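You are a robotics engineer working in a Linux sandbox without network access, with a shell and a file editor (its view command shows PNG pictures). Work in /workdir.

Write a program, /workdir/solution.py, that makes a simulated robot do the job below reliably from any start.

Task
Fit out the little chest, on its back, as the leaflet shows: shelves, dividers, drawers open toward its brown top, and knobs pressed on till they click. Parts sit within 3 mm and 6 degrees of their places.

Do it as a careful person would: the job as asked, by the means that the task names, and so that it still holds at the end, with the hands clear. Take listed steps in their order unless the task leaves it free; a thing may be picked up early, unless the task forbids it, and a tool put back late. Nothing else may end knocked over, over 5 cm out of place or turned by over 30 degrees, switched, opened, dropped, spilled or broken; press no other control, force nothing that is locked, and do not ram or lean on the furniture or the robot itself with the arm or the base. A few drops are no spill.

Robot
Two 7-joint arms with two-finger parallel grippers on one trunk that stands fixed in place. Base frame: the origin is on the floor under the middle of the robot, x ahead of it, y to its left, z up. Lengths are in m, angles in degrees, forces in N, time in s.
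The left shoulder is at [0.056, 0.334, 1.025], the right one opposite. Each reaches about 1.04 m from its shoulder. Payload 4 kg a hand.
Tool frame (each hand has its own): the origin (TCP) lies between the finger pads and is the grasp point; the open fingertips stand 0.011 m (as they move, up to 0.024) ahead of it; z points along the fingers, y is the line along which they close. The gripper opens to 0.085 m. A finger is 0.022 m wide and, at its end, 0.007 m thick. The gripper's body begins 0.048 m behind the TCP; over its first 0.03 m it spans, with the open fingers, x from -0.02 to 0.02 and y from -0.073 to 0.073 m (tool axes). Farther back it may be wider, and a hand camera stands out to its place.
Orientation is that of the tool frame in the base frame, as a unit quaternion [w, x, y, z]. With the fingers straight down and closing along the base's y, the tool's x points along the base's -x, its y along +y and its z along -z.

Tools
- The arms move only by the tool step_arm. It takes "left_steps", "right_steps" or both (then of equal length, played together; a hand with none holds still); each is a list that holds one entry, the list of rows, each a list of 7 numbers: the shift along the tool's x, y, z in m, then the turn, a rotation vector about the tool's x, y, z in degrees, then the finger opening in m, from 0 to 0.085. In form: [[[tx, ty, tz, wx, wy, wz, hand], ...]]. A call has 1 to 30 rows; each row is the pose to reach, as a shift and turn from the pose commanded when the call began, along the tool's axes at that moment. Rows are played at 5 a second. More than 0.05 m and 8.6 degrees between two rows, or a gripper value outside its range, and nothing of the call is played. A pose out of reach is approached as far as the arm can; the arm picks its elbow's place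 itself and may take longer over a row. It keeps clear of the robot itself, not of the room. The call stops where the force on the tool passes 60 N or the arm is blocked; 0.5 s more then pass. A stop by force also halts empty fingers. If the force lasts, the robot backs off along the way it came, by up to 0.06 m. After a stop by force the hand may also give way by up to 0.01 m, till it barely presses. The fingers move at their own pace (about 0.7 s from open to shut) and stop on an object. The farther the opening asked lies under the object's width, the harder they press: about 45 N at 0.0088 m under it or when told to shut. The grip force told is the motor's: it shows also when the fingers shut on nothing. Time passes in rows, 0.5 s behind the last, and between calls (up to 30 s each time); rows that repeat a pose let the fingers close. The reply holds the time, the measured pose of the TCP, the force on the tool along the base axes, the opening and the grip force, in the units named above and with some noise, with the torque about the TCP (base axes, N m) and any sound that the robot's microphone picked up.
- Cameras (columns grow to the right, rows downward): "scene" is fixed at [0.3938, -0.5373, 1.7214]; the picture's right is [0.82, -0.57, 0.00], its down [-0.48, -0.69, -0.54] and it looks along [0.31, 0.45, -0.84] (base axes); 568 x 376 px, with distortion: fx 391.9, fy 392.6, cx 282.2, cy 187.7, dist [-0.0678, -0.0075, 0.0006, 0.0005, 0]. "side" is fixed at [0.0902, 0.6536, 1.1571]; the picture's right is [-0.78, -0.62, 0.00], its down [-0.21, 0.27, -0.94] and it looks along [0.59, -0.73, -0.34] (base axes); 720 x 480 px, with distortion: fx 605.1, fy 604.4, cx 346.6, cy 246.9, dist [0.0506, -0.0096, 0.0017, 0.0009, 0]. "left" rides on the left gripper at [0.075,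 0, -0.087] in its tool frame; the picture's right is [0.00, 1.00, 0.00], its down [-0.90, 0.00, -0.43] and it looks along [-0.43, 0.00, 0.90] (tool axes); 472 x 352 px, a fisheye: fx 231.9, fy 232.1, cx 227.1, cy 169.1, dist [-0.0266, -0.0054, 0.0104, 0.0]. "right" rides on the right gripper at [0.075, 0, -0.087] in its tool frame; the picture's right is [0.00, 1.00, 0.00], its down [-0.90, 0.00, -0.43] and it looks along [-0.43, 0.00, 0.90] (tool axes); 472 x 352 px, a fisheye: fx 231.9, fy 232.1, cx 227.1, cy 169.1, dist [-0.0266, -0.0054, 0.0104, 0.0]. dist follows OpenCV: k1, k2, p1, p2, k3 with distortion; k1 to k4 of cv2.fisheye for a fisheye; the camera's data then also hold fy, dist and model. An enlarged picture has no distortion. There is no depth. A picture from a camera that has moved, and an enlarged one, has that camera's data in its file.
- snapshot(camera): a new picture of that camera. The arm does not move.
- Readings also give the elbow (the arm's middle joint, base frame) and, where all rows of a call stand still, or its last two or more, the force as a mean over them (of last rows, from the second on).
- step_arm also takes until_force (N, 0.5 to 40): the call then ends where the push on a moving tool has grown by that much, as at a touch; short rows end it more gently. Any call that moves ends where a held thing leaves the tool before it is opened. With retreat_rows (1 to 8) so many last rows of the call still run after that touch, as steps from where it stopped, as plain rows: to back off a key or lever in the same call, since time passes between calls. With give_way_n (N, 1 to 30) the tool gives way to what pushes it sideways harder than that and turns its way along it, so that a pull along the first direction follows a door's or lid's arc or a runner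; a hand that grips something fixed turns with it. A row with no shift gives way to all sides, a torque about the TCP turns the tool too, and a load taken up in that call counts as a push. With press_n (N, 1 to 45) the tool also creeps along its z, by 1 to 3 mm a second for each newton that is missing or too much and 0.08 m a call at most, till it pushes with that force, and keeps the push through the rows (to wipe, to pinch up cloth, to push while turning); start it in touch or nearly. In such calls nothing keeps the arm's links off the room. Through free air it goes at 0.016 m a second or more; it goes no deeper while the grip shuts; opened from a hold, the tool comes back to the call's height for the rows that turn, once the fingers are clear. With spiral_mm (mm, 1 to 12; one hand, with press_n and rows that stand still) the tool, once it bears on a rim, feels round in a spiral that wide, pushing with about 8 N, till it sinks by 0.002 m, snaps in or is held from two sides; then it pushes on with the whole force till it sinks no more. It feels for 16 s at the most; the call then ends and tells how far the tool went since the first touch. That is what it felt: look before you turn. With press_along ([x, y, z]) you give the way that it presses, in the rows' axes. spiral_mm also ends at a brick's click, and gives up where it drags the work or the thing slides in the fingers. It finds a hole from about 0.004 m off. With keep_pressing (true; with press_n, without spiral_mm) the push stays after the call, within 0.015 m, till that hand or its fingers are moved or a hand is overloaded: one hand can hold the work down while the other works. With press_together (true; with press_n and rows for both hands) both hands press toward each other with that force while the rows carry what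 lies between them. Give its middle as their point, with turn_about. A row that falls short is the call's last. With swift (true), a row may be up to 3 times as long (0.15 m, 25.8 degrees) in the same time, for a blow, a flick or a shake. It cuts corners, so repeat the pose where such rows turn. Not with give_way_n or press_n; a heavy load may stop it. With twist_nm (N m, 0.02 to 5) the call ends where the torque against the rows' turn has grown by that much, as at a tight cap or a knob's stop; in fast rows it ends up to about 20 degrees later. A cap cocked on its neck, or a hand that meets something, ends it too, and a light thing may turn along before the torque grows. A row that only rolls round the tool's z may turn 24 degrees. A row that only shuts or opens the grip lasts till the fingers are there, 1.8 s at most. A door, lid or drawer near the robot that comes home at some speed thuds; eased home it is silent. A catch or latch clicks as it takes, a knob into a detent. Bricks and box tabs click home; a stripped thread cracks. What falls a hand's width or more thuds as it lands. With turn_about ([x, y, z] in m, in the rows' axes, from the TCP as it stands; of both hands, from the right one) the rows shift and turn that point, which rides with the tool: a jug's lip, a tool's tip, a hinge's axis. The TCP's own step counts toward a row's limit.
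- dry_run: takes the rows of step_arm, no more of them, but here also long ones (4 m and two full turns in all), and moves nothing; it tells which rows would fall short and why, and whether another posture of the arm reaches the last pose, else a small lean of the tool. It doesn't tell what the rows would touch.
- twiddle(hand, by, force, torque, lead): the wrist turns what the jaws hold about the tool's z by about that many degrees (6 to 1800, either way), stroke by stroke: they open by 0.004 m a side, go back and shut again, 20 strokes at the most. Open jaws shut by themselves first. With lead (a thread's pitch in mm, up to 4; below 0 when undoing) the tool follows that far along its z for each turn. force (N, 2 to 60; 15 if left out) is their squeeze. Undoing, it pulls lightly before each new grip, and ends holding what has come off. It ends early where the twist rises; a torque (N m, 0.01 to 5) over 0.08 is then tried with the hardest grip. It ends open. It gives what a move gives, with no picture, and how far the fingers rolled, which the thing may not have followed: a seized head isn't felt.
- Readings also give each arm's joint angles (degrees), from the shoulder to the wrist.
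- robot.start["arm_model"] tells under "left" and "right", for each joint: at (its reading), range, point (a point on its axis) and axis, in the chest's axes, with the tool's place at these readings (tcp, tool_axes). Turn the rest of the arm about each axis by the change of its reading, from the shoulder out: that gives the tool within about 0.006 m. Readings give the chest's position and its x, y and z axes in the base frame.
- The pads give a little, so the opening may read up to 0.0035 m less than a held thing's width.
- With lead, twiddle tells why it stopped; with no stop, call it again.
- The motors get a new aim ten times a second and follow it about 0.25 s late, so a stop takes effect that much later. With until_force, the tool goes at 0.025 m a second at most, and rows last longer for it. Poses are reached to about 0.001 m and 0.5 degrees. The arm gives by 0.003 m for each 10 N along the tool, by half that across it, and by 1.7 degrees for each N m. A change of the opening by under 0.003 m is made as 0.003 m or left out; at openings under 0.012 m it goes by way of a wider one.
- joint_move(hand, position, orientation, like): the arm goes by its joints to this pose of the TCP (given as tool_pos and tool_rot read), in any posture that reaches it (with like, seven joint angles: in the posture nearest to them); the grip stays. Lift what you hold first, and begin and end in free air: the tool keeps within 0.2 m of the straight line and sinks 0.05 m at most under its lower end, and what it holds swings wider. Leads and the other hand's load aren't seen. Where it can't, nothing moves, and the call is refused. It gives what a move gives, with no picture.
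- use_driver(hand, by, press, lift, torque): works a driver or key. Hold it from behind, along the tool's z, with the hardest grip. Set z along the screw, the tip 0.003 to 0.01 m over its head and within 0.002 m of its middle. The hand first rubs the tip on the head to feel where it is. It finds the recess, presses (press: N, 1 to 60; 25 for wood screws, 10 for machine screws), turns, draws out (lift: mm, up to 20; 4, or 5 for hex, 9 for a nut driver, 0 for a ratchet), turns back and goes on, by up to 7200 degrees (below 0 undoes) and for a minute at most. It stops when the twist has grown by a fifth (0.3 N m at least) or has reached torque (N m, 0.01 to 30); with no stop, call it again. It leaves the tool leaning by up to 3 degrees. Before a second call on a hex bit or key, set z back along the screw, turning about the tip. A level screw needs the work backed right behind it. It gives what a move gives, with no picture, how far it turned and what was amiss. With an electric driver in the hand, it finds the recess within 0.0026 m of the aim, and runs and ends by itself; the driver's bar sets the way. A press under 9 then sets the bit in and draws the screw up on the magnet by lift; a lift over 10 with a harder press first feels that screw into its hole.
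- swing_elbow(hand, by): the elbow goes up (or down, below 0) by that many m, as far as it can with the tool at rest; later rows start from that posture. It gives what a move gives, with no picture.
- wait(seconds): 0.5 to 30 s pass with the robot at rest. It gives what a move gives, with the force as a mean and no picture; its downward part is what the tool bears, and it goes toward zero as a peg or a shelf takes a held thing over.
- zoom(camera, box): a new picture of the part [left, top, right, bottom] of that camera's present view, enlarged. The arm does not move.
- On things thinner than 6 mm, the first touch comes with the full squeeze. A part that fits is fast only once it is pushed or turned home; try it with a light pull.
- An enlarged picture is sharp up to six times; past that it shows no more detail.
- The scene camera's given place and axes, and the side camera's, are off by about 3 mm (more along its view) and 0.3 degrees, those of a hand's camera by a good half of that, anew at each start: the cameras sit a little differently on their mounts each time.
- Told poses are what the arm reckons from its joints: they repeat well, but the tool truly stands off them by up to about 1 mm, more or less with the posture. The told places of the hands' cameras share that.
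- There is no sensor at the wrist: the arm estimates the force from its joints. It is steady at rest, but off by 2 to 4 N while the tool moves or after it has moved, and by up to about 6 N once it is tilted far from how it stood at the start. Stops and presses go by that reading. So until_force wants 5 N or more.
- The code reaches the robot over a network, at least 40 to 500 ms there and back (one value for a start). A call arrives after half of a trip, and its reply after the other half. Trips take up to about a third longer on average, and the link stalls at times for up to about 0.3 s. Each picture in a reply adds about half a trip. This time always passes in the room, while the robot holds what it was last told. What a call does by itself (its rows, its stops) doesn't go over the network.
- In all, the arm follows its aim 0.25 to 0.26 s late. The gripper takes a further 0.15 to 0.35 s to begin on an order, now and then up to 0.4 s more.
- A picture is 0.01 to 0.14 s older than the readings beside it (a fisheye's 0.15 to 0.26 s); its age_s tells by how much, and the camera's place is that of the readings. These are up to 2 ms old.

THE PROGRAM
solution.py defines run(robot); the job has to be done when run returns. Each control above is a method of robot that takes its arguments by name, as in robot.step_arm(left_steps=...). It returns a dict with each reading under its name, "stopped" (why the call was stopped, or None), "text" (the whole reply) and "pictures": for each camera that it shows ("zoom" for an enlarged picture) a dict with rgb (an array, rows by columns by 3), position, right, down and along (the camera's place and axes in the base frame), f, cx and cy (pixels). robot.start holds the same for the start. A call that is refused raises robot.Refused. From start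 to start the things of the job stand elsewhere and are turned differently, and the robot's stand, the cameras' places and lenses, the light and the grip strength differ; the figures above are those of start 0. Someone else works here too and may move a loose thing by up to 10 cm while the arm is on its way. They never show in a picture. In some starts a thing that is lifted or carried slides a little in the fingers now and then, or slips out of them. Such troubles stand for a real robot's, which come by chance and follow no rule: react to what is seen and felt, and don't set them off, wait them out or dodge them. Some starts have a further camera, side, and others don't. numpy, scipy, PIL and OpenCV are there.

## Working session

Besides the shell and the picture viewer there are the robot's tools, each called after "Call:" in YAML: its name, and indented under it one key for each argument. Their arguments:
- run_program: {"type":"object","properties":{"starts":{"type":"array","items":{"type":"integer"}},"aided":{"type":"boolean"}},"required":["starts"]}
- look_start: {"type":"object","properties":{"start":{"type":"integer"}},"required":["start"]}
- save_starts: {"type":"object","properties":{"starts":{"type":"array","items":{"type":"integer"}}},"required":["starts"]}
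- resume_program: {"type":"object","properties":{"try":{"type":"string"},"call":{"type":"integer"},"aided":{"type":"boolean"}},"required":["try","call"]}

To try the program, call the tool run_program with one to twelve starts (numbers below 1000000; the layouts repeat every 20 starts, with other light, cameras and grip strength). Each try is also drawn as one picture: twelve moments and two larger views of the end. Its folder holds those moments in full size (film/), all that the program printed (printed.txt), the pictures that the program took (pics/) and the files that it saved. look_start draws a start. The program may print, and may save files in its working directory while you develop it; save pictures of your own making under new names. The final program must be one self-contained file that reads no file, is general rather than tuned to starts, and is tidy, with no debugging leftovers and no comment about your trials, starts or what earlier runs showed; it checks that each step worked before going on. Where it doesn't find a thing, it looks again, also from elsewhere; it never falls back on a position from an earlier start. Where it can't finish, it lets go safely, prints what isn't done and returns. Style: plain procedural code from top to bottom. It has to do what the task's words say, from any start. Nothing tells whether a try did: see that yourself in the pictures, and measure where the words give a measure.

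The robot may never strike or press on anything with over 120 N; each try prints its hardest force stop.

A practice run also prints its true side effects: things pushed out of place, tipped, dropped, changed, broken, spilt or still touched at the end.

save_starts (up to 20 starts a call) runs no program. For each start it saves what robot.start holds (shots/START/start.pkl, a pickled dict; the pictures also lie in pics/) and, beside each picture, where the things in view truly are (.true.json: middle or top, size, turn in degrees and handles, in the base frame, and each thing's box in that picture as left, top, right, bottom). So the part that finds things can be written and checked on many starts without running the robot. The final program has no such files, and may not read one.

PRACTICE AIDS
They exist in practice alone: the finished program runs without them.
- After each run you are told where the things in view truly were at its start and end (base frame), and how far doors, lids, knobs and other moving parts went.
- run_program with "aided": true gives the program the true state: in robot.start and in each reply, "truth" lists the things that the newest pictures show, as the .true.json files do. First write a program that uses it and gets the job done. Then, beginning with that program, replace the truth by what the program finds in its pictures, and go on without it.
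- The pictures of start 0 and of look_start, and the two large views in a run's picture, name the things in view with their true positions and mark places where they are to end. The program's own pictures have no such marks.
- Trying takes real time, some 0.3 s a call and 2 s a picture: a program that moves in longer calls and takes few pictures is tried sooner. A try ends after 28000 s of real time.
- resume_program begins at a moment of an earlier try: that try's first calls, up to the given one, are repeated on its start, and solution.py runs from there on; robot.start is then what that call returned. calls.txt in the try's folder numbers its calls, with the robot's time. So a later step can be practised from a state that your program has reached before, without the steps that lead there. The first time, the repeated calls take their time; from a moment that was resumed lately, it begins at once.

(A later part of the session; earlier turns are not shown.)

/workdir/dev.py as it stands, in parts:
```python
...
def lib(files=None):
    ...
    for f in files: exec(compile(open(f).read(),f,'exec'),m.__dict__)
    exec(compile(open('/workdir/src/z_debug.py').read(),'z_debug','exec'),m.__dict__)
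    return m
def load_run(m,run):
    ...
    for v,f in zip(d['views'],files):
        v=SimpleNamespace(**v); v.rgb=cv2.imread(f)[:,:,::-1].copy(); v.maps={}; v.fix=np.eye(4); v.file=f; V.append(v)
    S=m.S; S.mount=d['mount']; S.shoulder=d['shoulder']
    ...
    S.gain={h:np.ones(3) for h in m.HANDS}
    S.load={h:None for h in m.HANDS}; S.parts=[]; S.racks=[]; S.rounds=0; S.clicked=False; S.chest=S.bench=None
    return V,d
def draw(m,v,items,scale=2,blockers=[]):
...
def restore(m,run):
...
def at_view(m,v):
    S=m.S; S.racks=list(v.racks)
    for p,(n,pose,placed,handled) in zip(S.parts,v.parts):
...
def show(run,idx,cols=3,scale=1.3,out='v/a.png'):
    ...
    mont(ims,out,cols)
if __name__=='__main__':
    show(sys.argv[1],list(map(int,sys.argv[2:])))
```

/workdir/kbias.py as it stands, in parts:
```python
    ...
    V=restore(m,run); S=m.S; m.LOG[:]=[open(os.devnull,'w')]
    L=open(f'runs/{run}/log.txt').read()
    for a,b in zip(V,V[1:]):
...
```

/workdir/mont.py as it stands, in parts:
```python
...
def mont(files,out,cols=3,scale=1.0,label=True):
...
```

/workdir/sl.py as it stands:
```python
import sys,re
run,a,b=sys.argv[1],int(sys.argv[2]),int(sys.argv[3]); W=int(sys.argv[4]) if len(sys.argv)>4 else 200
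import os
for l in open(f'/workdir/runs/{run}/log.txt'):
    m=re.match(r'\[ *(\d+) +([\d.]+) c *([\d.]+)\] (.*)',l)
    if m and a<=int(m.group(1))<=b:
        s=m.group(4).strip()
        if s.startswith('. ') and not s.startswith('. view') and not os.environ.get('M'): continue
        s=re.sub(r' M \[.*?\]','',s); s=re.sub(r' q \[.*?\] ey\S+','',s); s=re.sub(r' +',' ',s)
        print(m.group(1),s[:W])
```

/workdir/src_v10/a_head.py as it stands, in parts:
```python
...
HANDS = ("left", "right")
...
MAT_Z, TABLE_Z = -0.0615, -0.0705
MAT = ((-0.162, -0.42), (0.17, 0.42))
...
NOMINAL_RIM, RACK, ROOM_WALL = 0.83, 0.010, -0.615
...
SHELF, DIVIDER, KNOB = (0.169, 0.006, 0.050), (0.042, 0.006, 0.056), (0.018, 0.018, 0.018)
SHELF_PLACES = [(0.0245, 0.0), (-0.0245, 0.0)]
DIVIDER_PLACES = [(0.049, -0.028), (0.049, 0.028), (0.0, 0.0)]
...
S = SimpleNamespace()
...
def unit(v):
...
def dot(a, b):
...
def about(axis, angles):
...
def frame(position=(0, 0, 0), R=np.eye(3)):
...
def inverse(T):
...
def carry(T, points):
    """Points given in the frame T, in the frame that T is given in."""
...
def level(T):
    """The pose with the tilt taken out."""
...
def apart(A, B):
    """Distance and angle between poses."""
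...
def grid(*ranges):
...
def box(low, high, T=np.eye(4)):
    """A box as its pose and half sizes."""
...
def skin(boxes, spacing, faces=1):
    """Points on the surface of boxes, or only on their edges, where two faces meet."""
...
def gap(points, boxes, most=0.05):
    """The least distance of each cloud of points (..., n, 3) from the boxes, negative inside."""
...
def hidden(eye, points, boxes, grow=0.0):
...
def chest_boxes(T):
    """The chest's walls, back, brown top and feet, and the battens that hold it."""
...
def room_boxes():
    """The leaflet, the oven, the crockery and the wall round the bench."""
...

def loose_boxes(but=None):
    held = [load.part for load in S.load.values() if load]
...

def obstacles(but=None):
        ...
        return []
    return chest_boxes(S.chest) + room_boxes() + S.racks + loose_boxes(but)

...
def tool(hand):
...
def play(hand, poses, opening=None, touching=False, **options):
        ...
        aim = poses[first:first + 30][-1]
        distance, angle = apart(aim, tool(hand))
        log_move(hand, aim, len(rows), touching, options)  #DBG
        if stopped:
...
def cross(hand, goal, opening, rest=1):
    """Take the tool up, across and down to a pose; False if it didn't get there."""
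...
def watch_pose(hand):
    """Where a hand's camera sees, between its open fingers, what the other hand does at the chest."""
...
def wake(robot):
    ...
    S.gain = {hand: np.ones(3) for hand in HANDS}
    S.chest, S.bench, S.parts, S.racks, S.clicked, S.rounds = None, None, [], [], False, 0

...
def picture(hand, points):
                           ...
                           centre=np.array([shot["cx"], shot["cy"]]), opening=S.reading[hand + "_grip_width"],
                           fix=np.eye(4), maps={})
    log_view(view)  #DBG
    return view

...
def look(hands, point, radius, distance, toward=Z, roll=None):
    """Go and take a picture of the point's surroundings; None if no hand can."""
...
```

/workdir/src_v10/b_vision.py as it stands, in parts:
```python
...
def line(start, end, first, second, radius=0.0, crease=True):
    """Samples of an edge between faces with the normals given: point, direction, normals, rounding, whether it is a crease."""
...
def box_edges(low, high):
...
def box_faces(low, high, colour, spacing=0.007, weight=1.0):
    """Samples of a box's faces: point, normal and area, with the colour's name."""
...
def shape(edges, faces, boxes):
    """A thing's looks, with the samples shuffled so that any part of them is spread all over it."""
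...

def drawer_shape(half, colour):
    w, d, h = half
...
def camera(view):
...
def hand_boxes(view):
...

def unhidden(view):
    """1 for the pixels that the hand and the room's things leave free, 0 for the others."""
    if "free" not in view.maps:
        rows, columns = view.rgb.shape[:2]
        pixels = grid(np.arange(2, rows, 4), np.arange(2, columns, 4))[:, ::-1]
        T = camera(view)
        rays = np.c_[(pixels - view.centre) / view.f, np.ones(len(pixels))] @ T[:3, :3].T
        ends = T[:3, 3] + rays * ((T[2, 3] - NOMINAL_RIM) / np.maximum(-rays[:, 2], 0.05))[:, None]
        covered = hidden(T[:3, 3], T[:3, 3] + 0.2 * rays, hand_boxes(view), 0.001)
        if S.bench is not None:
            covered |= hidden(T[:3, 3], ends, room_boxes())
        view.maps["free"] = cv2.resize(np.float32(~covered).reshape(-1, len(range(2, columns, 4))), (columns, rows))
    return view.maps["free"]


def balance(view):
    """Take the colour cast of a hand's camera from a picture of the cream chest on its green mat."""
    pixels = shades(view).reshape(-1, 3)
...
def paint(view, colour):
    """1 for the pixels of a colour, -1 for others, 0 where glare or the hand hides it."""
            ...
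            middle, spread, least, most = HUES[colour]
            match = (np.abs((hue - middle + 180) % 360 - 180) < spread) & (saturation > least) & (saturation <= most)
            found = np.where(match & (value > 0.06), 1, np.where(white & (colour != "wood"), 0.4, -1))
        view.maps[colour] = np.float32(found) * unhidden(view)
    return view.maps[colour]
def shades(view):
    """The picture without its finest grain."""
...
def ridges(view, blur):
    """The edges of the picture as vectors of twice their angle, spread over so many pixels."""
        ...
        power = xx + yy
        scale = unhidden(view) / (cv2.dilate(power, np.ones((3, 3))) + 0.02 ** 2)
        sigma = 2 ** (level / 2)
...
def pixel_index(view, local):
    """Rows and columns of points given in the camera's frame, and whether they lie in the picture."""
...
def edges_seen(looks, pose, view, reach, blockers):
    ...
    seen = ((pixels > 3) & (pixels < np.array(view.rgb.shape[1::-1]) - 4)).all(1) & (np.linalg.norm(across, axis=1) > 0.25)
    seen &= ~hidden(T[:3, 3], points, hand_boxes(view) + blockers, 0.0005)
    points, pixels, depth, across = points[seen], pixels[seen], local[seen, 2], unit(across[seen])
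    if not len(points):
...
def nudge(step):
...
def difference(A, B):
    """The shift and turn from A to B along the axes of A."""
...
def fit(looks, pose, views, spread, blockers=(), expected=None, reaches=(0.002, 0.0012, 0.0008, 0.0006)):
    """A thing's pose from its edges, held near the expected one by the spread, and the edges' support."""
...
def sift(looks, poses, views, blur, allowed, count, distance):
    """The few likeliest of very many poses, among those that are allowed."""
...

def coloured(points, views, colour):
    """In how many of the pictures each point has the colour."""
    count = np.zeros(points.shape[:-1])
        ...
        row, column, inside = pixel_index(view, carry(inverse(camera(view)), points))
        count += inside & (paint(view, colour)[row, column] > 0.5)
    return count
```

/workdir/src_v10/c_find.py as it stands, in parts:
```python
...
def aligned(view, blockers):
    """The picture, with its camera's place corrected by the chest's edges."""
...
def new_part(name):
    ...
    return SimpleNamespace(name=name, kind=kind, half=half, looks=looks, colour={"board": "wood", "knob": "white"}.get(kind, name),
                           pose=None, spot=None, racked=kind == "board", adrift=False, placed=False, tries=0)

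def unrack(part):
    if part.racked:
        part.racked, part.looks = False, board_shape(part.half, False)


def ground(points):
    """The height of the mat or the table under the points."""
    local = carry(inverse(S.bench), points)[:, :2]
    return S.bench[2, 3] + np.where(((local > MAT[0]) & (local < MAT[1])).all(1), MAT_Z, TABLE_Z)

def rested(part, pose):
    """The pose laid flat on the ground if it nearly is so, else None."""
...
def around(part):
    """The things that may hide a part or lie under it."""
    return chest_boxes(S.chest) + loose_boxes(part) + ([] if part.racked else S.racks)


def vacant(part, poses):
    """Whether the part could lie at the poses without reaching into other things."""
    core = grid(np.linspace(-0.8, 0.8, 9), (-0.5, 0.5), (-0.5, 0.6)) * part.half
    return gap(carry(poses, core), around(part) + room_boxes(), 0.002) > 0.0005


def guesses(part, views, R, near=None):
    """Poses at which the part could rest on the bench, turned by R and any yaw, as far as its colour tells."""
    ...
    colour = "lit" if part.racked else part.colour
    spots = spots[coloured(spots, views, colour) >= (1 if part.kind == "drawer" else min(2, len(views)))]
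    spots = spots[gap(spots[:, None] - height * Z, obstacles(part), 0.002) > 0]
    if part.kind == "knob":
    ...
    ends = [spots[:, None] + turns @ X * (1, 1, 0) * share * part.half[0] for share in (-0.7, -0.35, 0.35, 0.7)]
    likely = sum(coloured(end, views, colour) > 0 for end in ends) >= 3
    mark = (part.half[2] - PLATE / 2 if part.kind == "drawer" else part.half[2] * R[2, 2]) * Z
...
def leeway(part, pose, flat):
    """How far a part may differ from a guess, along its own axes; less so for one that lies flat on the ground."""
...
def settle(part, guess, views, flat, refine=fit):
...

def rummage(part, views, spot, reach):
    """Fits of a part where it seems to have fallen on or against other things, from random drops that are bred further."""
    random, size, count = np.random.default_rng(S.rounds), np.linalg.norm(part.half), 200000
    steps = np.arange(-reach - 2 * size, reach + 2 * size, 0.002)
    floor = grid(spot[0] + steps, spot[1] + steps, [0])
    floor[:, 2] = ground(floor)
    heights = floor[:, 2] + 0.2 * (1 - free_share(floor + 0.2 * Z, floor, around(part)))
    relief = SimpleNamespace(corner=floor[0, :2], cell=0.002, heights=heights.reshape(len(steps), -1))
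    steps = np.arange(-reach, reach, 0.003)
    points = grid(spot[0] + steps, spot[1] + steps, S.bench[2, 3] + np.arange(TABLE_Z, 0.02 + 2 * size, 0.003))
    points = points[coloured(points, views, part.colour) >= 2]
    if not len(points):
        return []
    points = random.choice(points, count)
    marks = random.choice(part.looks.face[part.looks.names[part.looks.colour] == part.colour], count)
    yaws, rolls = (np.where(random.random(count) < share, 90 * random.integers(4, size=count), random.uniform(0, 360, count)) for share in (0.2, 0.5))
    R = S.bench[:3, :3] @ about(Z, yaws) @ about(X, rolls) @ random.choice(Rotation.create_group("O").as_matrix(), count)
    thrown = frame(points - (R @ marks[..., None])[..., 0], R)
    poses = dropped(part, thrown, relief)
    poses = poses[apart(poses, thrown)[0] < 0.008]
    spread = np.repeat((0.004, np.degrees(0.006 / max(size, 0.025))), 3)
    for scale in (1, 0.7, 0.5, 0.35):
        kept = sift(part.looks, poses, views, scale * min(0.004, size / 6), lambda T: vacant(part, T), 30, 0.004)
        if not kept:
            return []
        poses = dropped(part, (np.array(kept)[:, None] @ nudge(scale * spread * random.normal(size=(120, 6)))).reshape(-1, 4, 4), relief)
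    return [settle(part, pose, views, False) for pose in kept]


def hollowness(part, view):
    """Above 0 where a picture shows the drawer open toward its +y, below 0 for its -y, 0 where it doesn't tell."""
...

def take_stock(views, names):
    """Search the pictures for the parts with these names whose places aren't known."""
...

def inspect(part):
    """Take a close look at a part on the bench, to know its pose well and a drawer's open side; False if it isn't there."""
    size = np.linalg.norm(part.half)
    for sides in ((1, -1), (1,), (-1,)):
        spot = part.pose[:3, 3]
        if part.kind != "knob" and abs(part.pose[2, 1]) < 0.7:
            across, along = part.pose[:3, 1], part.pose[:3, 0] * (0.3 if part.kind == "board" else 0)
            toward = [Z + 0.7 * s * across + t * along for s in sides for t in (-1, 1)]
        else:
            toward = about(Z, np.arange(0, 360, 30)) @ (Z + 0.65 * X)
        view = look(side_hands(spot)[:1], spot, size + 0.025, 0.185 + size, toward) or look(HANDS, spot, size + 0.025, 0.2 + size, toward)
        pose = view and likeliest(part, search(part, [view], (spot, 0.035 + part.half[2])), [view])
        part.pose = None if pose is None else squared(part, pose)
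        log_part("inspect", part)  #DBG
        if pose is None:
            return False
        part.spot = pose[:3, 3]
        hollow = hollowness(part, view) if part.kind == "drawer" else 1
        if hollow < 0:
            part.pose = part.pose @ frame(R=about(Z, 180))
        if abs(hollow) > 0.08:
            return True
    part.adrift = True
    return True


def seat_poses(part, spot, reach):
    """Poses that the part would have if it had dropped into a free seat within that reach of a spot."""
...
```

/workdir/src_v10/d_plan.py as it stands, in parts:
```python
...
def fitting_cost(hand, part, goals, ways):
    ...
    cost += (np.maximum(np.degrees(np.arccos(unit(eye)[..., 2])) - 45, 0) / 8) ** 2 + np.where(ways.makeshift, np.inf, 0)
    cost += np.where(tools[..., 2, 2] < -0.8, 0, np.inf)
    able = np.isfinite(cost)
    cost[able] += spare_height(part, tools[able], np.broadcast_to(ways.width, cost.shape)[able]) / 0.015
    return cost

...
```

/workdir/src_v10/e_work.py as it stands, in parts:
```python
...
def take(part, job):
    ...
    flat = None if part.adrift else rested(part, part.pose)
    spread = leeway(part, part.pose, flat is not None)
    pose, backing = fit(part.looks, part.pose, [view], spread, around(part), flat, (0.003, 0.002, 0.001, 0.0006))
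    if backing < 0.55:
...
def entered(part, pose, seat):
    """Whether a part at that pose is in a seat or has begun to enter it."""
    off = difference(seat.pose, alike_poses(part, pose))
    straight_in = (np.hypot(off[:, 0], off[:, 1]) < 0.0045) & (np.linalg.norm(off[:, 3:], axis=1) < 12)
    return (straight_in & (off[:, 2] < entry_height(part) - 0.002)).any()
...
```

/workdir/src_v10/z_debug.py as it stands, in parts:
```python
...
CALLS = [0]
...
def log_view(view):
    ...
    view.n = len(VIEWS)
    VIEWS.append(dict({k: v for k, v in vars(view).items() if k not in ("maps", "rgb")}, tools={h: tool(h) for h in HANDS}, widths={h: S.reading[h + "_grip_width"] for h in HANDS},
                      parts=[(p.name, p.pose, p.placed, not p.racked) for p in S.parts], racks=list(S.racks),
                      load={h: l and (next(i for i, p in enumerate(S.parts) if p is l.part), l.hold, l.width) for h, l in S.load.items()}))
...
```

View /workdir/v/a.png

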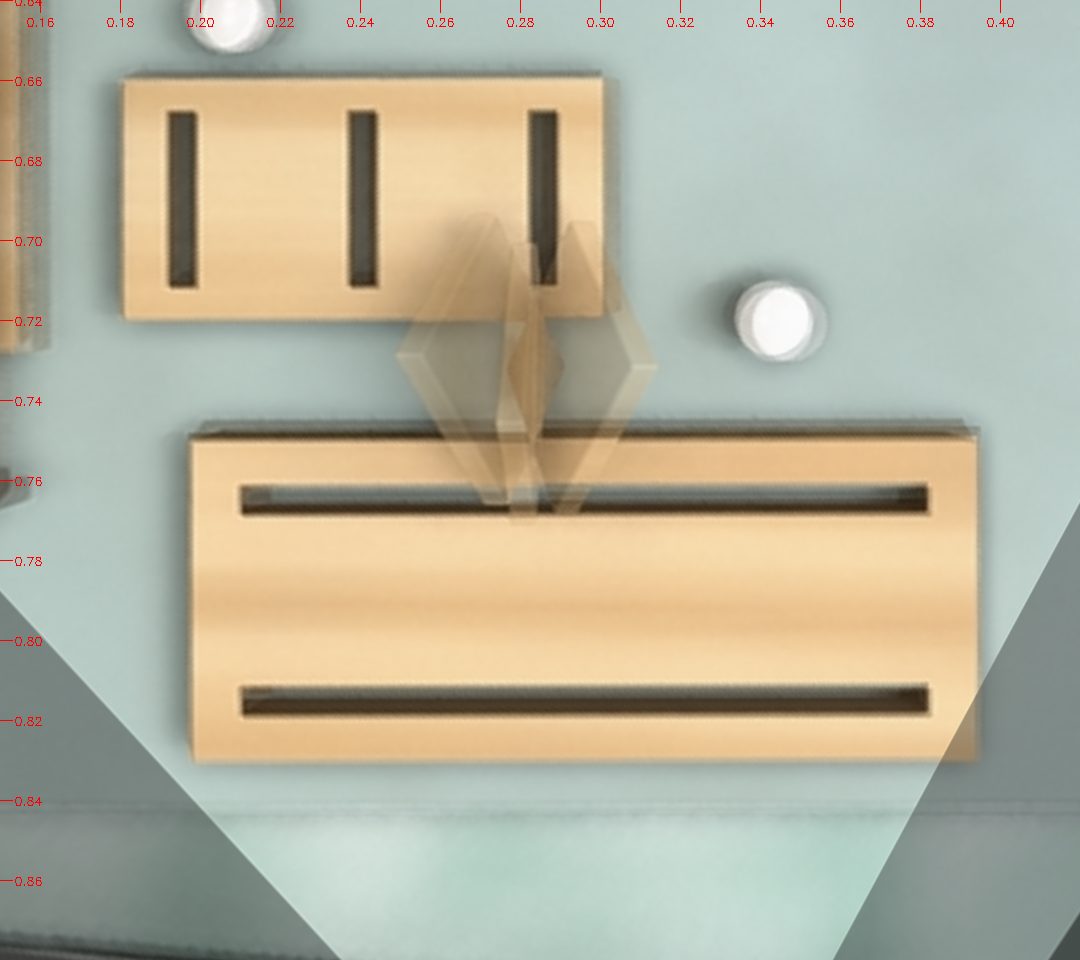

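```bash
cd /workdir && cat > gl.py <<'E'
from dev import *
import os
m=lib()
for run,i,name,pose in (('011_start40',74,'blue',(.7135,-.1704,.7992,0)),('011_start40',76,'blue',(.7135,-.1704,.7992,0))):
    V=restore(m,run); S=m.S; v=V[i]; at_view(m,v)
    p=[p for p in S.parts if p.name==name][0]; T=m.frame(pose[:3],m.about(m.Z,pose[3]))
    pts=m.carry(T,m.grid(np.linspace(-.02,.02,4),(-.012,.012),[.03]))
    r,c,_=m.pixel_index(v,m.carry(m.inverse(m.camera(v)),pts))
    rgb=np.float32(np.minimum(m.shades(v)*S.gain[v.hand]/255,1)); hsv=cv2.cvtColor(rgb,cv2.COLOR_RGB2HSV)
    print(S.gain[v.hand],np.round(hsv[r,c],2).tolist(),m.paint(v,'blue')[r,c])
    f=m.settle(p,T,[v],True); print(f.backing,f.alike,m.dstr(T,f.pose)); p.pose=f.pose; print('hollow',m.hollowness(p,v))
E
python3 gl.py; python3 sl.py 011_start41 40 40 | head -3;  python3 sl.py 011_start41 0 38 150| grep -v view | grep -i "stock y\|stock sh\|chest"
```

```text
[1.01789026 1.01533574 1.        ] [[224.19000244140625, 0.41999998688697815, 0.6600000262260437], [226.7100067138672, 0.07000000029802322, 0.7699999809265137], [257.70001220703125, 0.019999999552965164, 0.8700000047683716], [231.64999389648438, 0.18000000715255737, 0.8100000023841858], [247.72999572753906, 0.05999999865889549, 0.8199999928474426], [264.6400146484375, 0.029999999329447746, 0.8600000143051147], [241.61000061035156, 0.07999999821186066, 0.8500000238418579], [236.14999389648438, 0.09000000357627869, 0.8999999761581421]] [1.  0.4 0.4 1.  0.4 0.4 0.4 0.4]
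0.8887214931402682 0.7921321309795282 (0.06 -0.49 0.61 | -0.08 0.04 -0.02)
hollow 0.13236308097839355
[1.01789026 1.01533574 1.        ] [[236.17999267578125, 0.10000000149011612, 0.7200000286102295], [242.22000122070312, 0.009999999776482582, 0.9100000262260437], [282.6499938964844, 0.009999999776482582, 0.8500000238418579], [236.77999877929688, 0.09000000357627869, 0.8899999856948853], [233.16000366210938, 0.15000000596046448, 0.8399999737739563], [247.67999267578125, 0.03999999910593033, 0.8500000238418579], [227.42999267578125, 0.30000001192092896, 0.7200000286102295], [228.50999450683594, 0.25999999046325684, 0.7699999809265137]] [0.4 0.4 0.4 0.4 0.4 0.4 1.  1. ]
0.892271502086692 0.7648237061754852 (-0.22 -0.44 0.71 | -0.08 0.01 -0.09)
hollow 0.1479220986366272
40 . view 11 left f432
40 inspect shelf [765.5 194.4 794.1] [-0.3 0. 90. ] [(0.8, 1.28), (0.92, 1.4), (0.54, 1.03), (0.79, 1.26), (0.73, 1.26), (0.75, 1.26)]
40 JOB shelf left cost 0 w6 tilt 16,16 seat [655.6 -50.9 806.7] [ 0. 0. -90.]
37 chest [680.1 -50.9 831.7] [ 0. -0. -0.] arm [ 0.2 -1.12 0.5 ] ['(-0.74 -0.85 1.37 | 0.09 -0.02 0.12)', '(0.52 -0.46 2.08 | -0.03 -0.17 0.06)']
37 stock shelf [814.9 193.8 794.9] [-0.4 0. 90. ]
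37 stock shelf [764.8 193.6 795. ] [-0. 0. 90.]
37 stock yellow None
```

```bash
cd /workdir && python3 sl.py 011_start41 0 246 150| grep view | awk '{printf "%s:%s%s ",$1,$4,substr($5,1,1)}' | cut -c1-100;  python3 sl.py 011_start41 205 246 150| grep view | awk '{printf "%s:%s%s ",$1,$4,substr($5,1,1)}'; python3 - <<'E'
from dev import *
show('011_start41',[0,2,4,55,56,62,63],cols=4,scale=1)
E
```

```text
5:0l 8:1l 11:2l 14:3l 17:4l 20:5l 25:6r 28:7r 31:8r 34:9r 37:10r 40:11l 44:12l 52:13l 53:14r 56:15l 
209:60l 212:61l 215:62r 218:63r 221:64l 224:65l 229:66r 234:67l 237:68l 240:69r 243:70r 246:71l 
```

View /workdir/v/a.png

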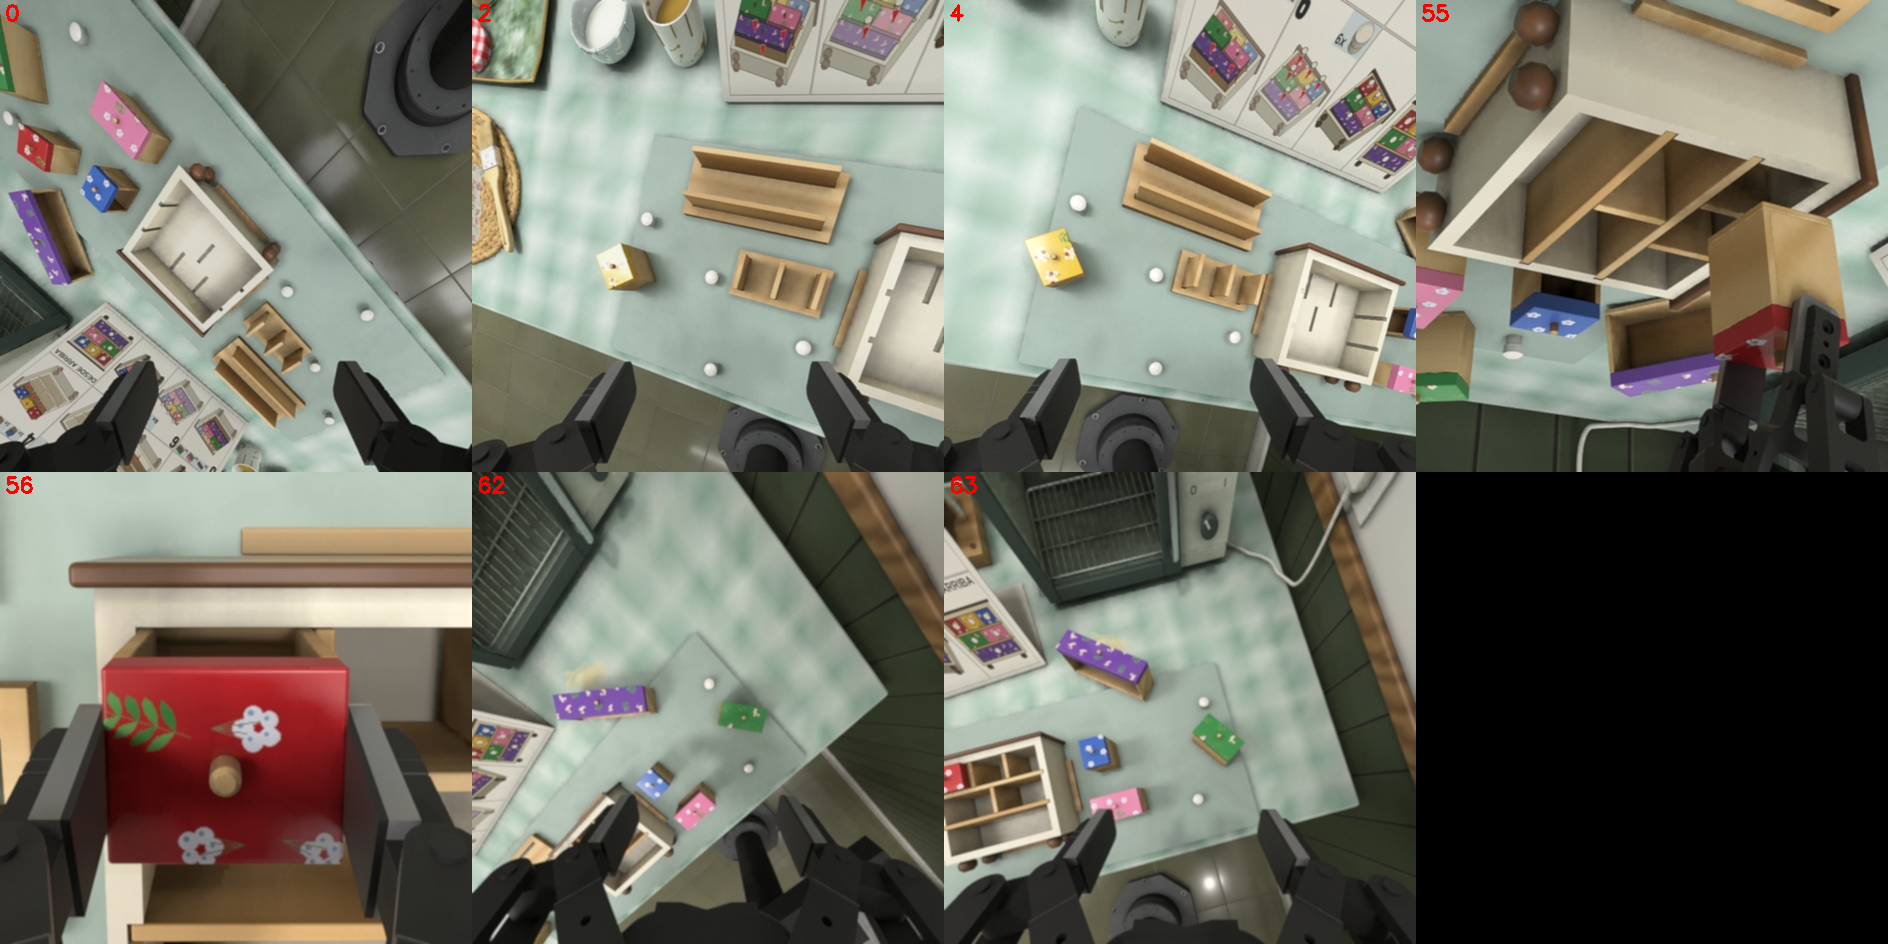

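```bash
cd /workdir && cat > gl.py <<'E'
from dev import *
import os
m=lib()
for run in sorted(os.listdir('runs')):
    if not run.startswith('011'): continue
    V=restore(m,run); S=m.S; m.LOG[:]=[open(os.devnull,'w')]
    T=next((p[1] for v in V for p in v.parts if p[0]=='yellow' and p[1] is not None),None)
    out=run[-2:]
    for i in (2,4):
        v=V[i]; rgb=np.float32(np.minimum(m.shades(v)*S.gain[v.hand]/255,1)); hsv=cv2.cvtColor(rgb,cv2.COLOR_RGB2HSV)
        def samp(pts):
            r,c,_=m.pixel_index(v,m.carry(m.inverse(m.camera(v)),pts)); return hsv[r,c]
        y=samp(m.carry(T,m.grid(np.linspace(-.02,.02,9),np.linspace(-.017,.017,9),[.03])))
        w=samp(S.chest[:3,3]+m.grid(np.linspace(.075,.145,12),np.linspace(.16,.33,12),[-.0515])); w=w[w[:,2]>.7]
        out+=' | Y h%.0f-%.0f s%.2f v%.2f'%(*np.percentile(y[:,0],[20,80]),*np.median(y[:,1:],0))+(' W h%.0f-%.0f s%.2f'%(*np.percentile(w[:,0],[20,95]),np.median(w[:,1])) if len(w) else '')
    print(out)
E
python3 gl.py
```

```text
40 | Y h41-44 s0.43 v0.57 W h34-35 s0.43 | Y h41-45 s0.76 v0.68
41 | Y h43-52 s0.14 v0.98 W h34-35 s0.42 | Y h43-51 s0.45 v1.00 W h34-35 s0.43
42 | Y h39-47 s0.29 v0.93 W h33-34 s0.40 | Y h43-46 s0.73 v0.92 W h34-34 s0.42
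43 | Y h41-46 s0.75 v0.87 W h34-35 s0.40 | Y h40-44 s0.59 v0.85 W h34-35 s0.42
44 | Y h45-48 s0.56 v1.00 W h34-35 s0.42 | Y h47-52 s0.74 v1.00 W h34-35 s0.44
47 | Y h42-45 s0.54 v0.84 W h34-34 s0.38 | Y h42-46 s0.68 v0.80 W h34-34 s0.44
50 | Y h41-45 s0.61 v0.95 W h33-35 s0.40 | Y h42-46 s0.70 v0.93 W h34-35 s0.42
51 | Y h33-46 s0.05 v0.24 W h33-34 s0.40 | Y h41-44 s0.72 v0.81 W h34-34 s0.42
52 | Y h42-56 s0.28 v0.99 W h34-35 s0.40 | Y h42-45 s0.47 v0.89 W h34-35 s0.41
54 | Y h61-180 s0.01 v1.00 W h34-36 s0.40 | Y h47-51 s0.62 v0.99 W h34-35 s0.41
55 | Y h41-51 s0.13 v0.97 W h34-35 s0.41 | Y h44-47 s0.69 v0.91 W h34-35 s0.43
57 | Y h42-46 s0.78 v0.83 W h33-34 s0.41 | Y h43-46 s0.73 v0.86 W h33-35 s0.44
```

```bash
cd /workdir && cat > ed.py <<'E'
def sub(p, *pairs):
    p='/workdir/src/'+p if '/' not in p else p
    s=open(p).read()
    for a,b in pairs:
        assert s.count(a)==1,(p,a,s.count(a))
        s=s.replace(a,b)
    open(p,'w').write(s)
def redef(p, name, text):
    """replace a top-level def"""
    import re
    p='/workdir/src/'+p; s=open(p).read()
    i=s.index('\ndef %s('%name)+1
    m=re.search(r'\n\n\n(?=\S)',s[i:]); j=i+m.start()+1 if m else len(s)
    text=text.strip('\n')
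    s=s[:i]+(text+'\n'+s[j:] if text else s[j+2:])
    open(p,'w').write(s)
E
python3 - <<'E'
from ed import *
sub('a_head.py',
('''SHELF_PLACES = [''','''RACKS = {"shelf": (0.197, 0.081, RACK), "divider": (0.060, 0.120, RACK)}
SHELF_PLACES = ['''),
('''    return chest_boxes(S.chest) + room_boxes() + S.racks + loose_boxes(but)''','''    return chest_boxes(S.chest) + room_boxes() + rack_boxes() + loose_boxes(but)'''),
('''def loose_boxes(but=None):''','''def rack_boxes():
    return [(rack.pose, rack.half) for rack in S.racks.values()]


def loose_boxes(but=None):'''),
('S.racks, S.clicked, S.rounds = None, None, [], [], False, 0','S.racks, S.clicked, S.rounds = None, None, [], {}, False, 0'),
('''                           fix=np.eye(4), maps={})
''','''                           fix=np.eye(4), maps={})
    view.known_edges, view.known_faces = np.zeros((2, *view.rgb.shape[:2]), np.float32)
'''),
('''        distance, angle = apart(aim, tool(hand))
        log_move''','''        if not stopped and not touching and apart(aim, tool(hand))[0] > 0.0013:
            S.reading = S.robot.wait(seconds=0.5)
            CALLS[0] += 1  #DBG
        distance, angle = apart(aim, tool(hand))
        log_move'''))
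redef('b_vision.py','unhidden','''
def covered(view, boxes, grow=0.0):
    """1 for the pixels that look at one of the boxes, 0 for the others."""
    rows, columns = view.rgb.shape[:2]
    pixels, T = grid(np.arange(2, rows, 4), np.arange(2, columns, 4))[:, ::-1], camera(view)
    ends = carry(T, np.c_[(pixels - view.centre) / view.f, np.ones(len(pixels))])
    return cv2.resize(np.float32(hidden(T[:3, 3], ends, boxes, grow)).reshape(-1, len(range(2, columns, 4))), (columns, rows))


def unhidden(view):
    """1 for the pixels that the hand and the room's things leave free, 0 for the others."""
    if "free" not in view.maps:
        rows, columns = view.rgb.shape[:2]
        pixels = grid(np.arange(2, rows, 4), np.arange(2, columns, 4))[:, ::-1]
        T = camera(view)
        rays = np.c_[(pixels - view.centre) / view.f, np.ones(len(pixels))] @ T[:3, :3].T
        ends = T[:3, 3] + rays * ((T[2, 3] - NOMINAL_RIM) / np.maximum(-rays[:, 2], 0.05))[:, None]
        covered = hidden(T[:3, 3], T[:3, 3] + 0.2 * rays, hand_boxes(view), 0.001)
        if S.bench is not None:
            covered |= hidden(T[:3, 3], ends, room_boxes())
        view.maps["free"] = cv2.resize(np.float32(~covered).reshape(-1, len(range(2, columns, 4))), (columns, rows))
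    return view.maps["free"]
''')
redef('b_vision.py','covered','''
def covered(view, boxes, height, grow=0.0):
    """1 for the pixels that meet one of the boxes on their way down to that height, 0 for the others."""
    rows, columns = view.rgb.shape[:2]
    pixels, T = grid(np.arange(2, rows, 4), np.arange(2, columns, 4))[:, ::-1], camera(view)
    rays = np.c_[(pixels - view.centre) / view.f, np.ones(len(pixels))] @ T[:3, :3].T
    ends = T[:3, 3] + rays * ((T[2, 3] - height) / np.maximum(-rays[:, 2], 0.05))[:, None]
    return cv2.resize(np.float32(hidden(T[:3, 3], ends, boxes, grow)).reshape(-1, len(range(2, columns, 4))), (columns, rows))
''')
redef('b_vision.py','unhidden','''
def unhidden(view):
    """1 for the pixels that the hand and the room's things leave free, 0 for the others."""
    if "free" not in view.maps:
        room = [] if S.bench is None else room_boxes()
        view.maps["free"] = 1 - np.maximum(covered(view, hand_boxes(view), 0, 0.001), covered(view, room, NOMINAL_RIM))
    return view.maps["free"]


def discount(view, boxes, lines, distance):
    """Have a picture's edges not count at points on known lines, and its plain colours count little on known boxes."""
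    T = camera(view)
    row, column, inside = pixel_index(view, carry(inverse(T), lines[~hidden(T[:3, 3], lines, boxes, -0.001)]))
    view.known_edges[row[inside], column[inside]] = 1
    view.known_edges = cv2.dilate(view.known_edges, np.ones((2 * round(0.001 * view.f / distance) + 1,) * 2))
    view.known_faces, view.maps = covered(view, boxes, 0), {}
''')
sub('b_vision.py',
('''            match = (np.abs((hue - middle + 180) % 360 - 180) < spread) & (saturation > least) & (saturation <= most)
            found = np.where(match & (value > 0.06), 1, np.where(white & (colour != "wood"), 0.4, -1))
''','''            least = np.where(value > 0.78, min(least, 0.2), least)
            match = (np.abs((hue - middle + 180) % 360 - 180) < spread) & (saturation > least) & (saturation <= most)
            found = np.where(match & (value > 0.06), 1, np.where(white & (colour != "wood"), 0.4, -1))
        if colour in ("white", "wood"):
            found = np.minimum(found, 1 - 0.7 * view.known_faces)
'''),
('''        scale = unhidden(view) / (''','''        scale = unhidden(view) * (1 - view.known_edges) / ('''),
('''    seen &= ~hidden(T[:3, 3], points, hand_boxes(view) + blockers, 0.0005)
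''','''    seen &= ~hidden(T[:3, 3], points, hand_boxes(view) + blockers, 0.0005) & (view.known_edges[pixel_index(view, local)[:2]] == 0)
'''),
('''def coloured(points, views, colour):
    """In how many of the pictures each point has the colour."""''','''def triangulate(points, views):
    """Those of the points at which three pictures agree on an edge, and the edges' directions."""
    normals, middle = np.zeros((len(points), 0, 3)), points.mean(0)
    for view in views:
        T = camera(view)
        local = carry(inverse(T), points)
        row, column, inside = pixel_index(view, local)
        ridge = ridges(view, 0.0007 * view.f / np.linalg.norm(middle - T[:3, 3]))[row, column]
        kept = inside & (np.linalg.norm(ridge, axis=1) > 0.3)
        angle = np.arctan2(ridge[kept, 1], ridge[kept, 0]) / 2
        normal = unit(np.cross(np.c_[-np.sin(angle), np.cos(angle), 0 * angle], local[kept])) @ T[:3, :3].T
        points, normals = points[kept], np.concatenate([normals[kept], normal[:, None]], 1)
    _, spread, axes = np.linalg.svd(normals)
    kept = (spread[:, 2] < 0.05) & (spread[:, 1] > 0.2)
    return points[kept], axes[kept, 2]


def coloured(points, views, colour, least=0.5):
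    """In how many of the pictures each point has the colour."""'''),
('[row, column] > 0.5)','[row, column] > least)'),
('''def drawer_shape(half, colour):''','''def rack_shape(half, slots):
    """A rack, by the rims of its slots and its outer edges."""
    edges = box_edges(-half, half)
    for T, size in slots:
        for along, out in ((X, Y), (X, -Y), (Y, X), (Y, -X)):
            edges += line(T[:3, 3] + (out + Z - along) * size, T[:3, 3] + (out + Z + along) * size, Z, -out)
    return shape(edges, box_faces(-half, half, "wood", 0.05), [])


def drawer_shape(half, colour):'''))
redef('c_find.py','dropped','')
redef('c_find.py','rummage','''
def rummage(part, views, spot, reach):
    """Fits of a part however it lies, from guesses that lay one of its edges along one that the pictures show."""
    random, size, count = np.random.default_rng(S.rounds), np.linalg.norm(part.half), 150000
    spacing = 0.001 + reach / 200
    steps = np.arange(-reach, reach, spacing)
    points = grid(spot[0] + steps, spot[1] + steps, S.bench[2, 3] + np.arange(TABLE_Z, 0.03 + min(size, 0.05), spacing))
    points, directions = triangulate(points, views)
    nearby = points[:, None] + 0.003 * np.r_[np.eye(3), -np.eye(3)]
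    tinted = sum(coloured(nearby, views, colour, 0.2) for colour in part.looks.names).max(1, initial=0) >= 3
    log("   edge points", len(points), tinted.sum())  #DBG
    if not tinted.any():
        return []

    def rolled(x):
        y = unit(np.cross(x, random.normal(size=x.shape)))
        return np.stack([x, y, np.cross(x, y)], -1)

    seen, own = (random.choice(np.flatnonzero(among), count) for among in (tinted, part.looks.crease))
    directions = directions[seen] * random.choice((-1, 1), (count, 1))
    poses = frame(points[seen], rolled(directions)) @ inverse(frame(part.looks.edge[own], rolled(part.looks.along[own])))
    spread = np.repeat((min(0.003, size / 10), np.degrees(0.004 / max(size, 0.03))), 3)
    for scale in (1, 0.7, 0.45):
        kept = sift(part.looks, poses, views, scale * spread[0], lambda T: vacant(part, T), int(40 * scale), 0.005)
        if not kept:
            return []
        steps = np.r_[np.zeros((1, 6)), scale * spread * random.normal(size=(150, 6))]
        poses = (np.array(kept)[:, None] @ nudge(steps)).reshape(-1, 4, 4)
    return [settle(part, pose, views, False) for pose in kept]
''')
redef('c_find.py','vacant','''
def vacant(part, poses):
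    """Whether the part could lie at the poses without reaching into other things or into the ground."""
    core = grid(np.linspace(-0.8, 0.8, 9), (-0.5, 0.5), (-0.5, 0.6)) * part.half
    ends = corners(part, poses, -0.003)
    return (gap(carry(poses, core), around(part) + room_boxes(), 0.002) > 0.0005) & (ends[..., 2].min(-1) > ground(ends).min(-1) - 0.003)
''')
sub('c_find.py',
('''    local = carry(inverse(S.bench), points)[:, :2]
    return S.bench[2, 3] + np.where(((local > MAT[0]) & (local < MAT[1])).all(1), MAT_Z, TABLE_Z)''',
'''    local = carry(inverse(S.bench), points)[..., :2]
    return S.bench[2, 3] + np.where(((local > MAT[0]) & (local < MAT[1])).all(-1), MAT_Z, TABLE_Z)'''),
('([] if part.racked else S.racks)','([] if part.racked else rack_boxes())'),
('pose=None, spot=None, racked','pose=None, spot=None, slot=None, racked'),
('''    spots = spots[coloured(spots, views, colour) >= (1 if part.kind == "drawer" else min(2, len(views)))]
''','''    least = 0.3 if near and part.kind == "drawer" else 0.5
    spots = spots[coloured(spots, views, colour, least) >= (1 if part.kind == "drawer" else min(2, len(views)))]
'''),
('coloured(end, views, colour) > 0','coloured(end, views, colour, least) > 0'),
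('''                if part.racked:
                    foot = level(part.pose) @ frame(-part.half[2] * Z)
                    S.racks.append(box((-part.half[0] - 0.009, -0.017, 0), (part.half[0] + 0.009, 0.017, RACK), foot))
''','''                if part.racked:
                    part.slot = level(pose)
        boards = [part for part in S.parts if part.name == name]
        if name not in S.racks and all(board.slot is not None for board in boards):
            S.racks[name] = new_rack(boards)
            refit(S.racks[name], views)
'''),
('''def take_stock(views, names):''','''def new_rack(boards):
    """The rack that the boards were seen in."""
    half, middle = np.array(RACKS[boards[0].name]) / 2, np.mean([board.slot[:3, 3] for board in boards], 0)
    pose = frame((*middle[:2], ground(middle[None])[0] + RACK / 2), boards[0].slot[:3, :3])
    size = np.r_[boards[0].half[:2] + (0.0013, 0.0008), RACK / 2]
    slots = [(frame(y * Y), size) for y in np.linspace(0.015 - half[1], half[1] - 0.015, len(boards))]
    return SimpleNamespace(pose=pose, half=half, slots=slots, looks=rack_shape(half, slots))


def refit(rack, views):
    pose, backing = fit(rack.looks, rack.pose, views, (0.003, 0.003, 0.0003, 0.05, 0.05, 1.5), chest_boxes(S.chest) + loose_boxes(), reaches=(0.004, 0.002, 0.001, 0.0006))
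    log("   rack", "backing %.2f" % backing, dstr(rack.pose, pose))  #DBG
    if backing > 0.45:
        rack.pose = pose


def take_stock(views, names):'''))
redef('c_find.py','inspect','''
def inspect(part):
    """Take close looks at a part on the bench, to know its pose well and a drawer's open side; False if it isn't there."""
    size, views = np.linalg.norm(part.half), []
    for sides in ((1, -1), (1,), (-1,)):
        if part.kind != "knob" and abs(part.pose[2, 1]) < 0.7:
            across, along = part.pose[:3, 1], part.pose[:3, 0] * (0.3 if part.kind == "board" else 0)
            toward = [Z + 0.7 * s * across + t * along for s in sides for t in (-1, 1)]
        else:
            toward = about(Z, np.arange(0, 360, 30)) @ (Z + 0.65 * X)
        view = look(side_hands(part.spot)[:1], part.spot, size + 0.025, 0.185 + size, toward) or look(HANDS, part.spot, size + 0.025, 0.2 + size, toward)
        views += [view] if view else []
        found = views and search(part, views, (part.spot, 0.035 + part.half[2])) + [settle(part, part.pose, views, False)]
        pose = likeliest(part, found, views)
        part.pose = None if pose is None else squared(part, pose)
        log_part("inspect", part)  #DBG
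        if pose is None:
            return False
        part.spot = pose[:3, 3]
        hollow = sum(hollowness(part, view) for view in views) if part.kind == "drawer" else 1
        if hollow < 0:
            part.pose = part.pose @ frame(R=about(Z, 180))
        if abs(hollow) > 0.08:
            return True
    part.adrift = True
    return True
''')
redef('c_find.py','hunt','''
def pick_out(part, views, spot, radius):
    """A part's pose in three pictures of a spot's surroundings, however it lies, or None."""
    for rack in S.racks.values():
        refit(rack, views)
    slots = [(rack.pose @ T, size) for rack in S.racks.values() for T, size in rack.slots]
    lines = np.concatenate([skin(around(part), 0.0015, 2)] + [skin([slot], 0.0015) for slot in slots])
    for view in views:
        discount(view, around(part), lines, np.linalg.norm(spot - camera(view)[:3, 3]))
    found = search(part, views, (spot, radius)) + rummage(part, views, spot, radius)
    return likeliest(part, found + [settle(part, pose, views, False) for pose in seat_poses(part, spot, radius)], views)


def hunt(part, spot, reach):
    """Look from three sides for a part within that reach of a spot; False if it doesn't show."""
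    unrack(part)
    S.rounds += 1
    part.pose, radius = None, reach + np.linalg.norm(part.half)
    ways = about(Z, np.array([-80, 0, 80]) + 25 * (S.rounds % 3 - 1)) @ (Z - 0.45 * X)
    views = [aligned(view, loose_boxes()) for way in ways if (view := look(side_hands(spot), spot, radius, 0.18 + radius, way))]
    pose = pick_out(part, views, spot, radius) if len(views) == 3 else None
    if pose is not None:
        part.pose, part.spot, part.adrift = squared(part, pose), pose[:3, 3], rested(part, pose) is None
    log_part("hunt %.3f %s %s v%d" % (reach, np.round(spot, 4).tolist(), part.adrift, views[0].n), part)  #DBG
    return pose is not None
''')
sub('d_plan.py',
('''    cost += np.where(tools[..., 2, 2] < -0.8, 0, np.inf)
''','''    cost += np.where(tools[..., 2, 2] < -0.8, 0, np.inf)
    if part.kind == "knob":
        cost += 2 * dot(tools[..., :3, 1], unit((watch_pose(other(hand))[:3, 3] - tools[..., :3, 3]) * (1, 1, 0))) ** 2
'''))
sub('e_work.py',
('''    off = difference(seat.pose, alike_poses(part, pose))
''','''    off = difference(seat.pose, alike_poses(part, pose)[:, None] @ frame(R=about(Z, (0, 180)))).reshape(-1, 6)
'''),
('''    spread = leeway(part, part.pose, flat is not None)
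''','''    spread = leeway(part, part.pose, flat is not None) * (0.25 if part.adrift else 1)
'''))
sub('z_debug.py',('if k not in ("maps", "rgb")','if k not in ("maps", "rgb", "known_edges", "known_faces")'),
('racks=list(S.racks)','racks={k: r.pose for k, r in S.racks.items()}'))
sub('/workdir/dev.py',
("v.file=f; V.append(v)","v.file=f; v.known_edges,v.known_faces=np.zeros((2,*v.rgb.shape[:2]),np.float32); V.append(v)"),
("S.parts=[]; S.racks=[];","S.parts=[]; S.racks={};"),
("S=m.S; S.racks=list(v.racks)","""S=m.S; S.racks={}
    for name,c,yaw in (('shelf',(.110,.245,0),90),('divider',(.010,.19,0),0)):
        B=[p for p in S.parts if p.name==name]
        for b in B: b.slot=v.racks[name] if isinstance(v.racks,dict) and name in v.racks else m.frame(S.chest[:3,3]+c,m.about(m.Z,yaw))
        S.racks[name]=m.new_rack(B)"""))
E
./build.sh; cat > hunttest.py <<'E'
from dev import *
import os,re
m=lib()
def hunts(run):
    L=open(f'runs/{run}/log.txt').read().split('\n'); last=None
    for l in L:
        x=re.search(r'\. view (\d+)',l)
        if x: last=int(x.group(1))
        x=re.search(r'\] hunt ([\d.]+) (\[.*?\]) \w+ (?:v\d+ )?(\w+)',l)
        if x: yield last-2,float(x.group(1)),np.array(eval(x.group(2))),x.group(3)
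def case(run,V,first,reach,spot,name,verbose=False):
    S=m.S; m.LOG[:]=[sys.stdout if verbose else open(os.devnull,'w')]
    at_view(m,V[first]); 
    C=[p for p in S.parts if p.name==name and not p.placed]
    part=min(C,key=lambda p: 0 if p.pose is None else np.linalg.norm(p.pose[:3,3]-spot)); m.unrack(part); part.pose=None
    views=[m.aligned(v,m.loose_boxes()) for v in V[first:first+3]]
    m.CAND.clear(); t=time.process_time()
    pose=m.pick_out(part,views,spot,reach+np.linalg.norm(part.half))
    best=sorted(m.CAND,key=lambda c:-c[2])
    other=[c for c in best if pose is None or m.apart(c[1],pose)[0]>.008]
    own=[c for c in best if pose is not None and np.allclose(c[1],pose)]
    print(run[-5:],first,name,reach,m.pstr(pose),own and '%.2f/%.2f'%own[0][2:],'next',other and '%.2f/%.2f'%other[0][2:],'n_near',len(best)-len(other),'%.0fs'%(time.process_time()-t),flush=True)
    show_pose=pose if pose is not None else best[0][1] if best else None
    ims=[]
    for v in views:
        im=draw(m,v,[(part.looks,show_pose)] if show_pose is not None else [],1.3,m.around(part)); cv2.putText(im,f'{run[-3:]} {v.n} {name} {"" if pose is not None else "NONE"}',(5,20),0,.6,(0,0,255),2); ims.append(im)
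        v.maps={}; v.known_edges*=0; v.known_faces=v.known_faces*0
    return ims
if __name__=='__main__':
    ims=[]
    for a in sys.argv[1:]:
        run,*sel=a.split(':'); V=restore(m,run); H=list(hunts(run))
        if sel: H=[h for h in H if h[0] in map(int,sel[0].split(','))]
        for h in H: ims+=case(run,V,*h,verbose=bool(os.environ.get('VB')))[int(os.environ.get('A',0)):int(os.environ.get('B',3))]
    mont(ims,'v/a.png',3)
E
VB=1 python3 hunttest.py 011_start51:45,48,51 | grep -v chest
```

```text
2073 solution.py
[  0    0.0 c  1.6]    rack backing 0.79 (-0.07 0.09 0.03 | 0.15 -0.01 0.19)
[  0    0.0 c  1.7]    rack backing 0.89 (-0.43 0.04 1.16 | 0.01 0.00 0.14)
[  0    0.0 c  4.6]    edge points 5721 1652
art51 45 divider 0.1 [727.1 283.7 802.5] [   0.8   47.8 -180. ] 0.79/0.49 next 0.65/0.39 n_near 22 10s
[  0    0.0 c 11.3]    rack backing 0.54 (-0.03 -0.58 -0.27 | -0.00 -0.00 -0.55)
[  0    0.0 c 11.4]    rack backing 0.51 (-0.67 -0.63 0.01 | -0.04 -0.03 0.29)
[  0    0.0 c 13.9]    edge points 634 593
art51 48 divider 0.015 None [] next 0.47/0.23 n_near 0 9s
[  0    0.0 c 20.8]    rack backing 0.82 (0.11 -0.16 0.17 | 0.08 -0.03 0.15)
[  0    0.0 c 20.8]    rack backing 0.89 (-0.45 0.06 0.83 | -0.00 0.01 0.13)
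[  0    0.0 c 24.3]    edge points 34106 6159
art51 51 divider 0.2 None [] next 0.49/0.21 n_near 0 10s
```

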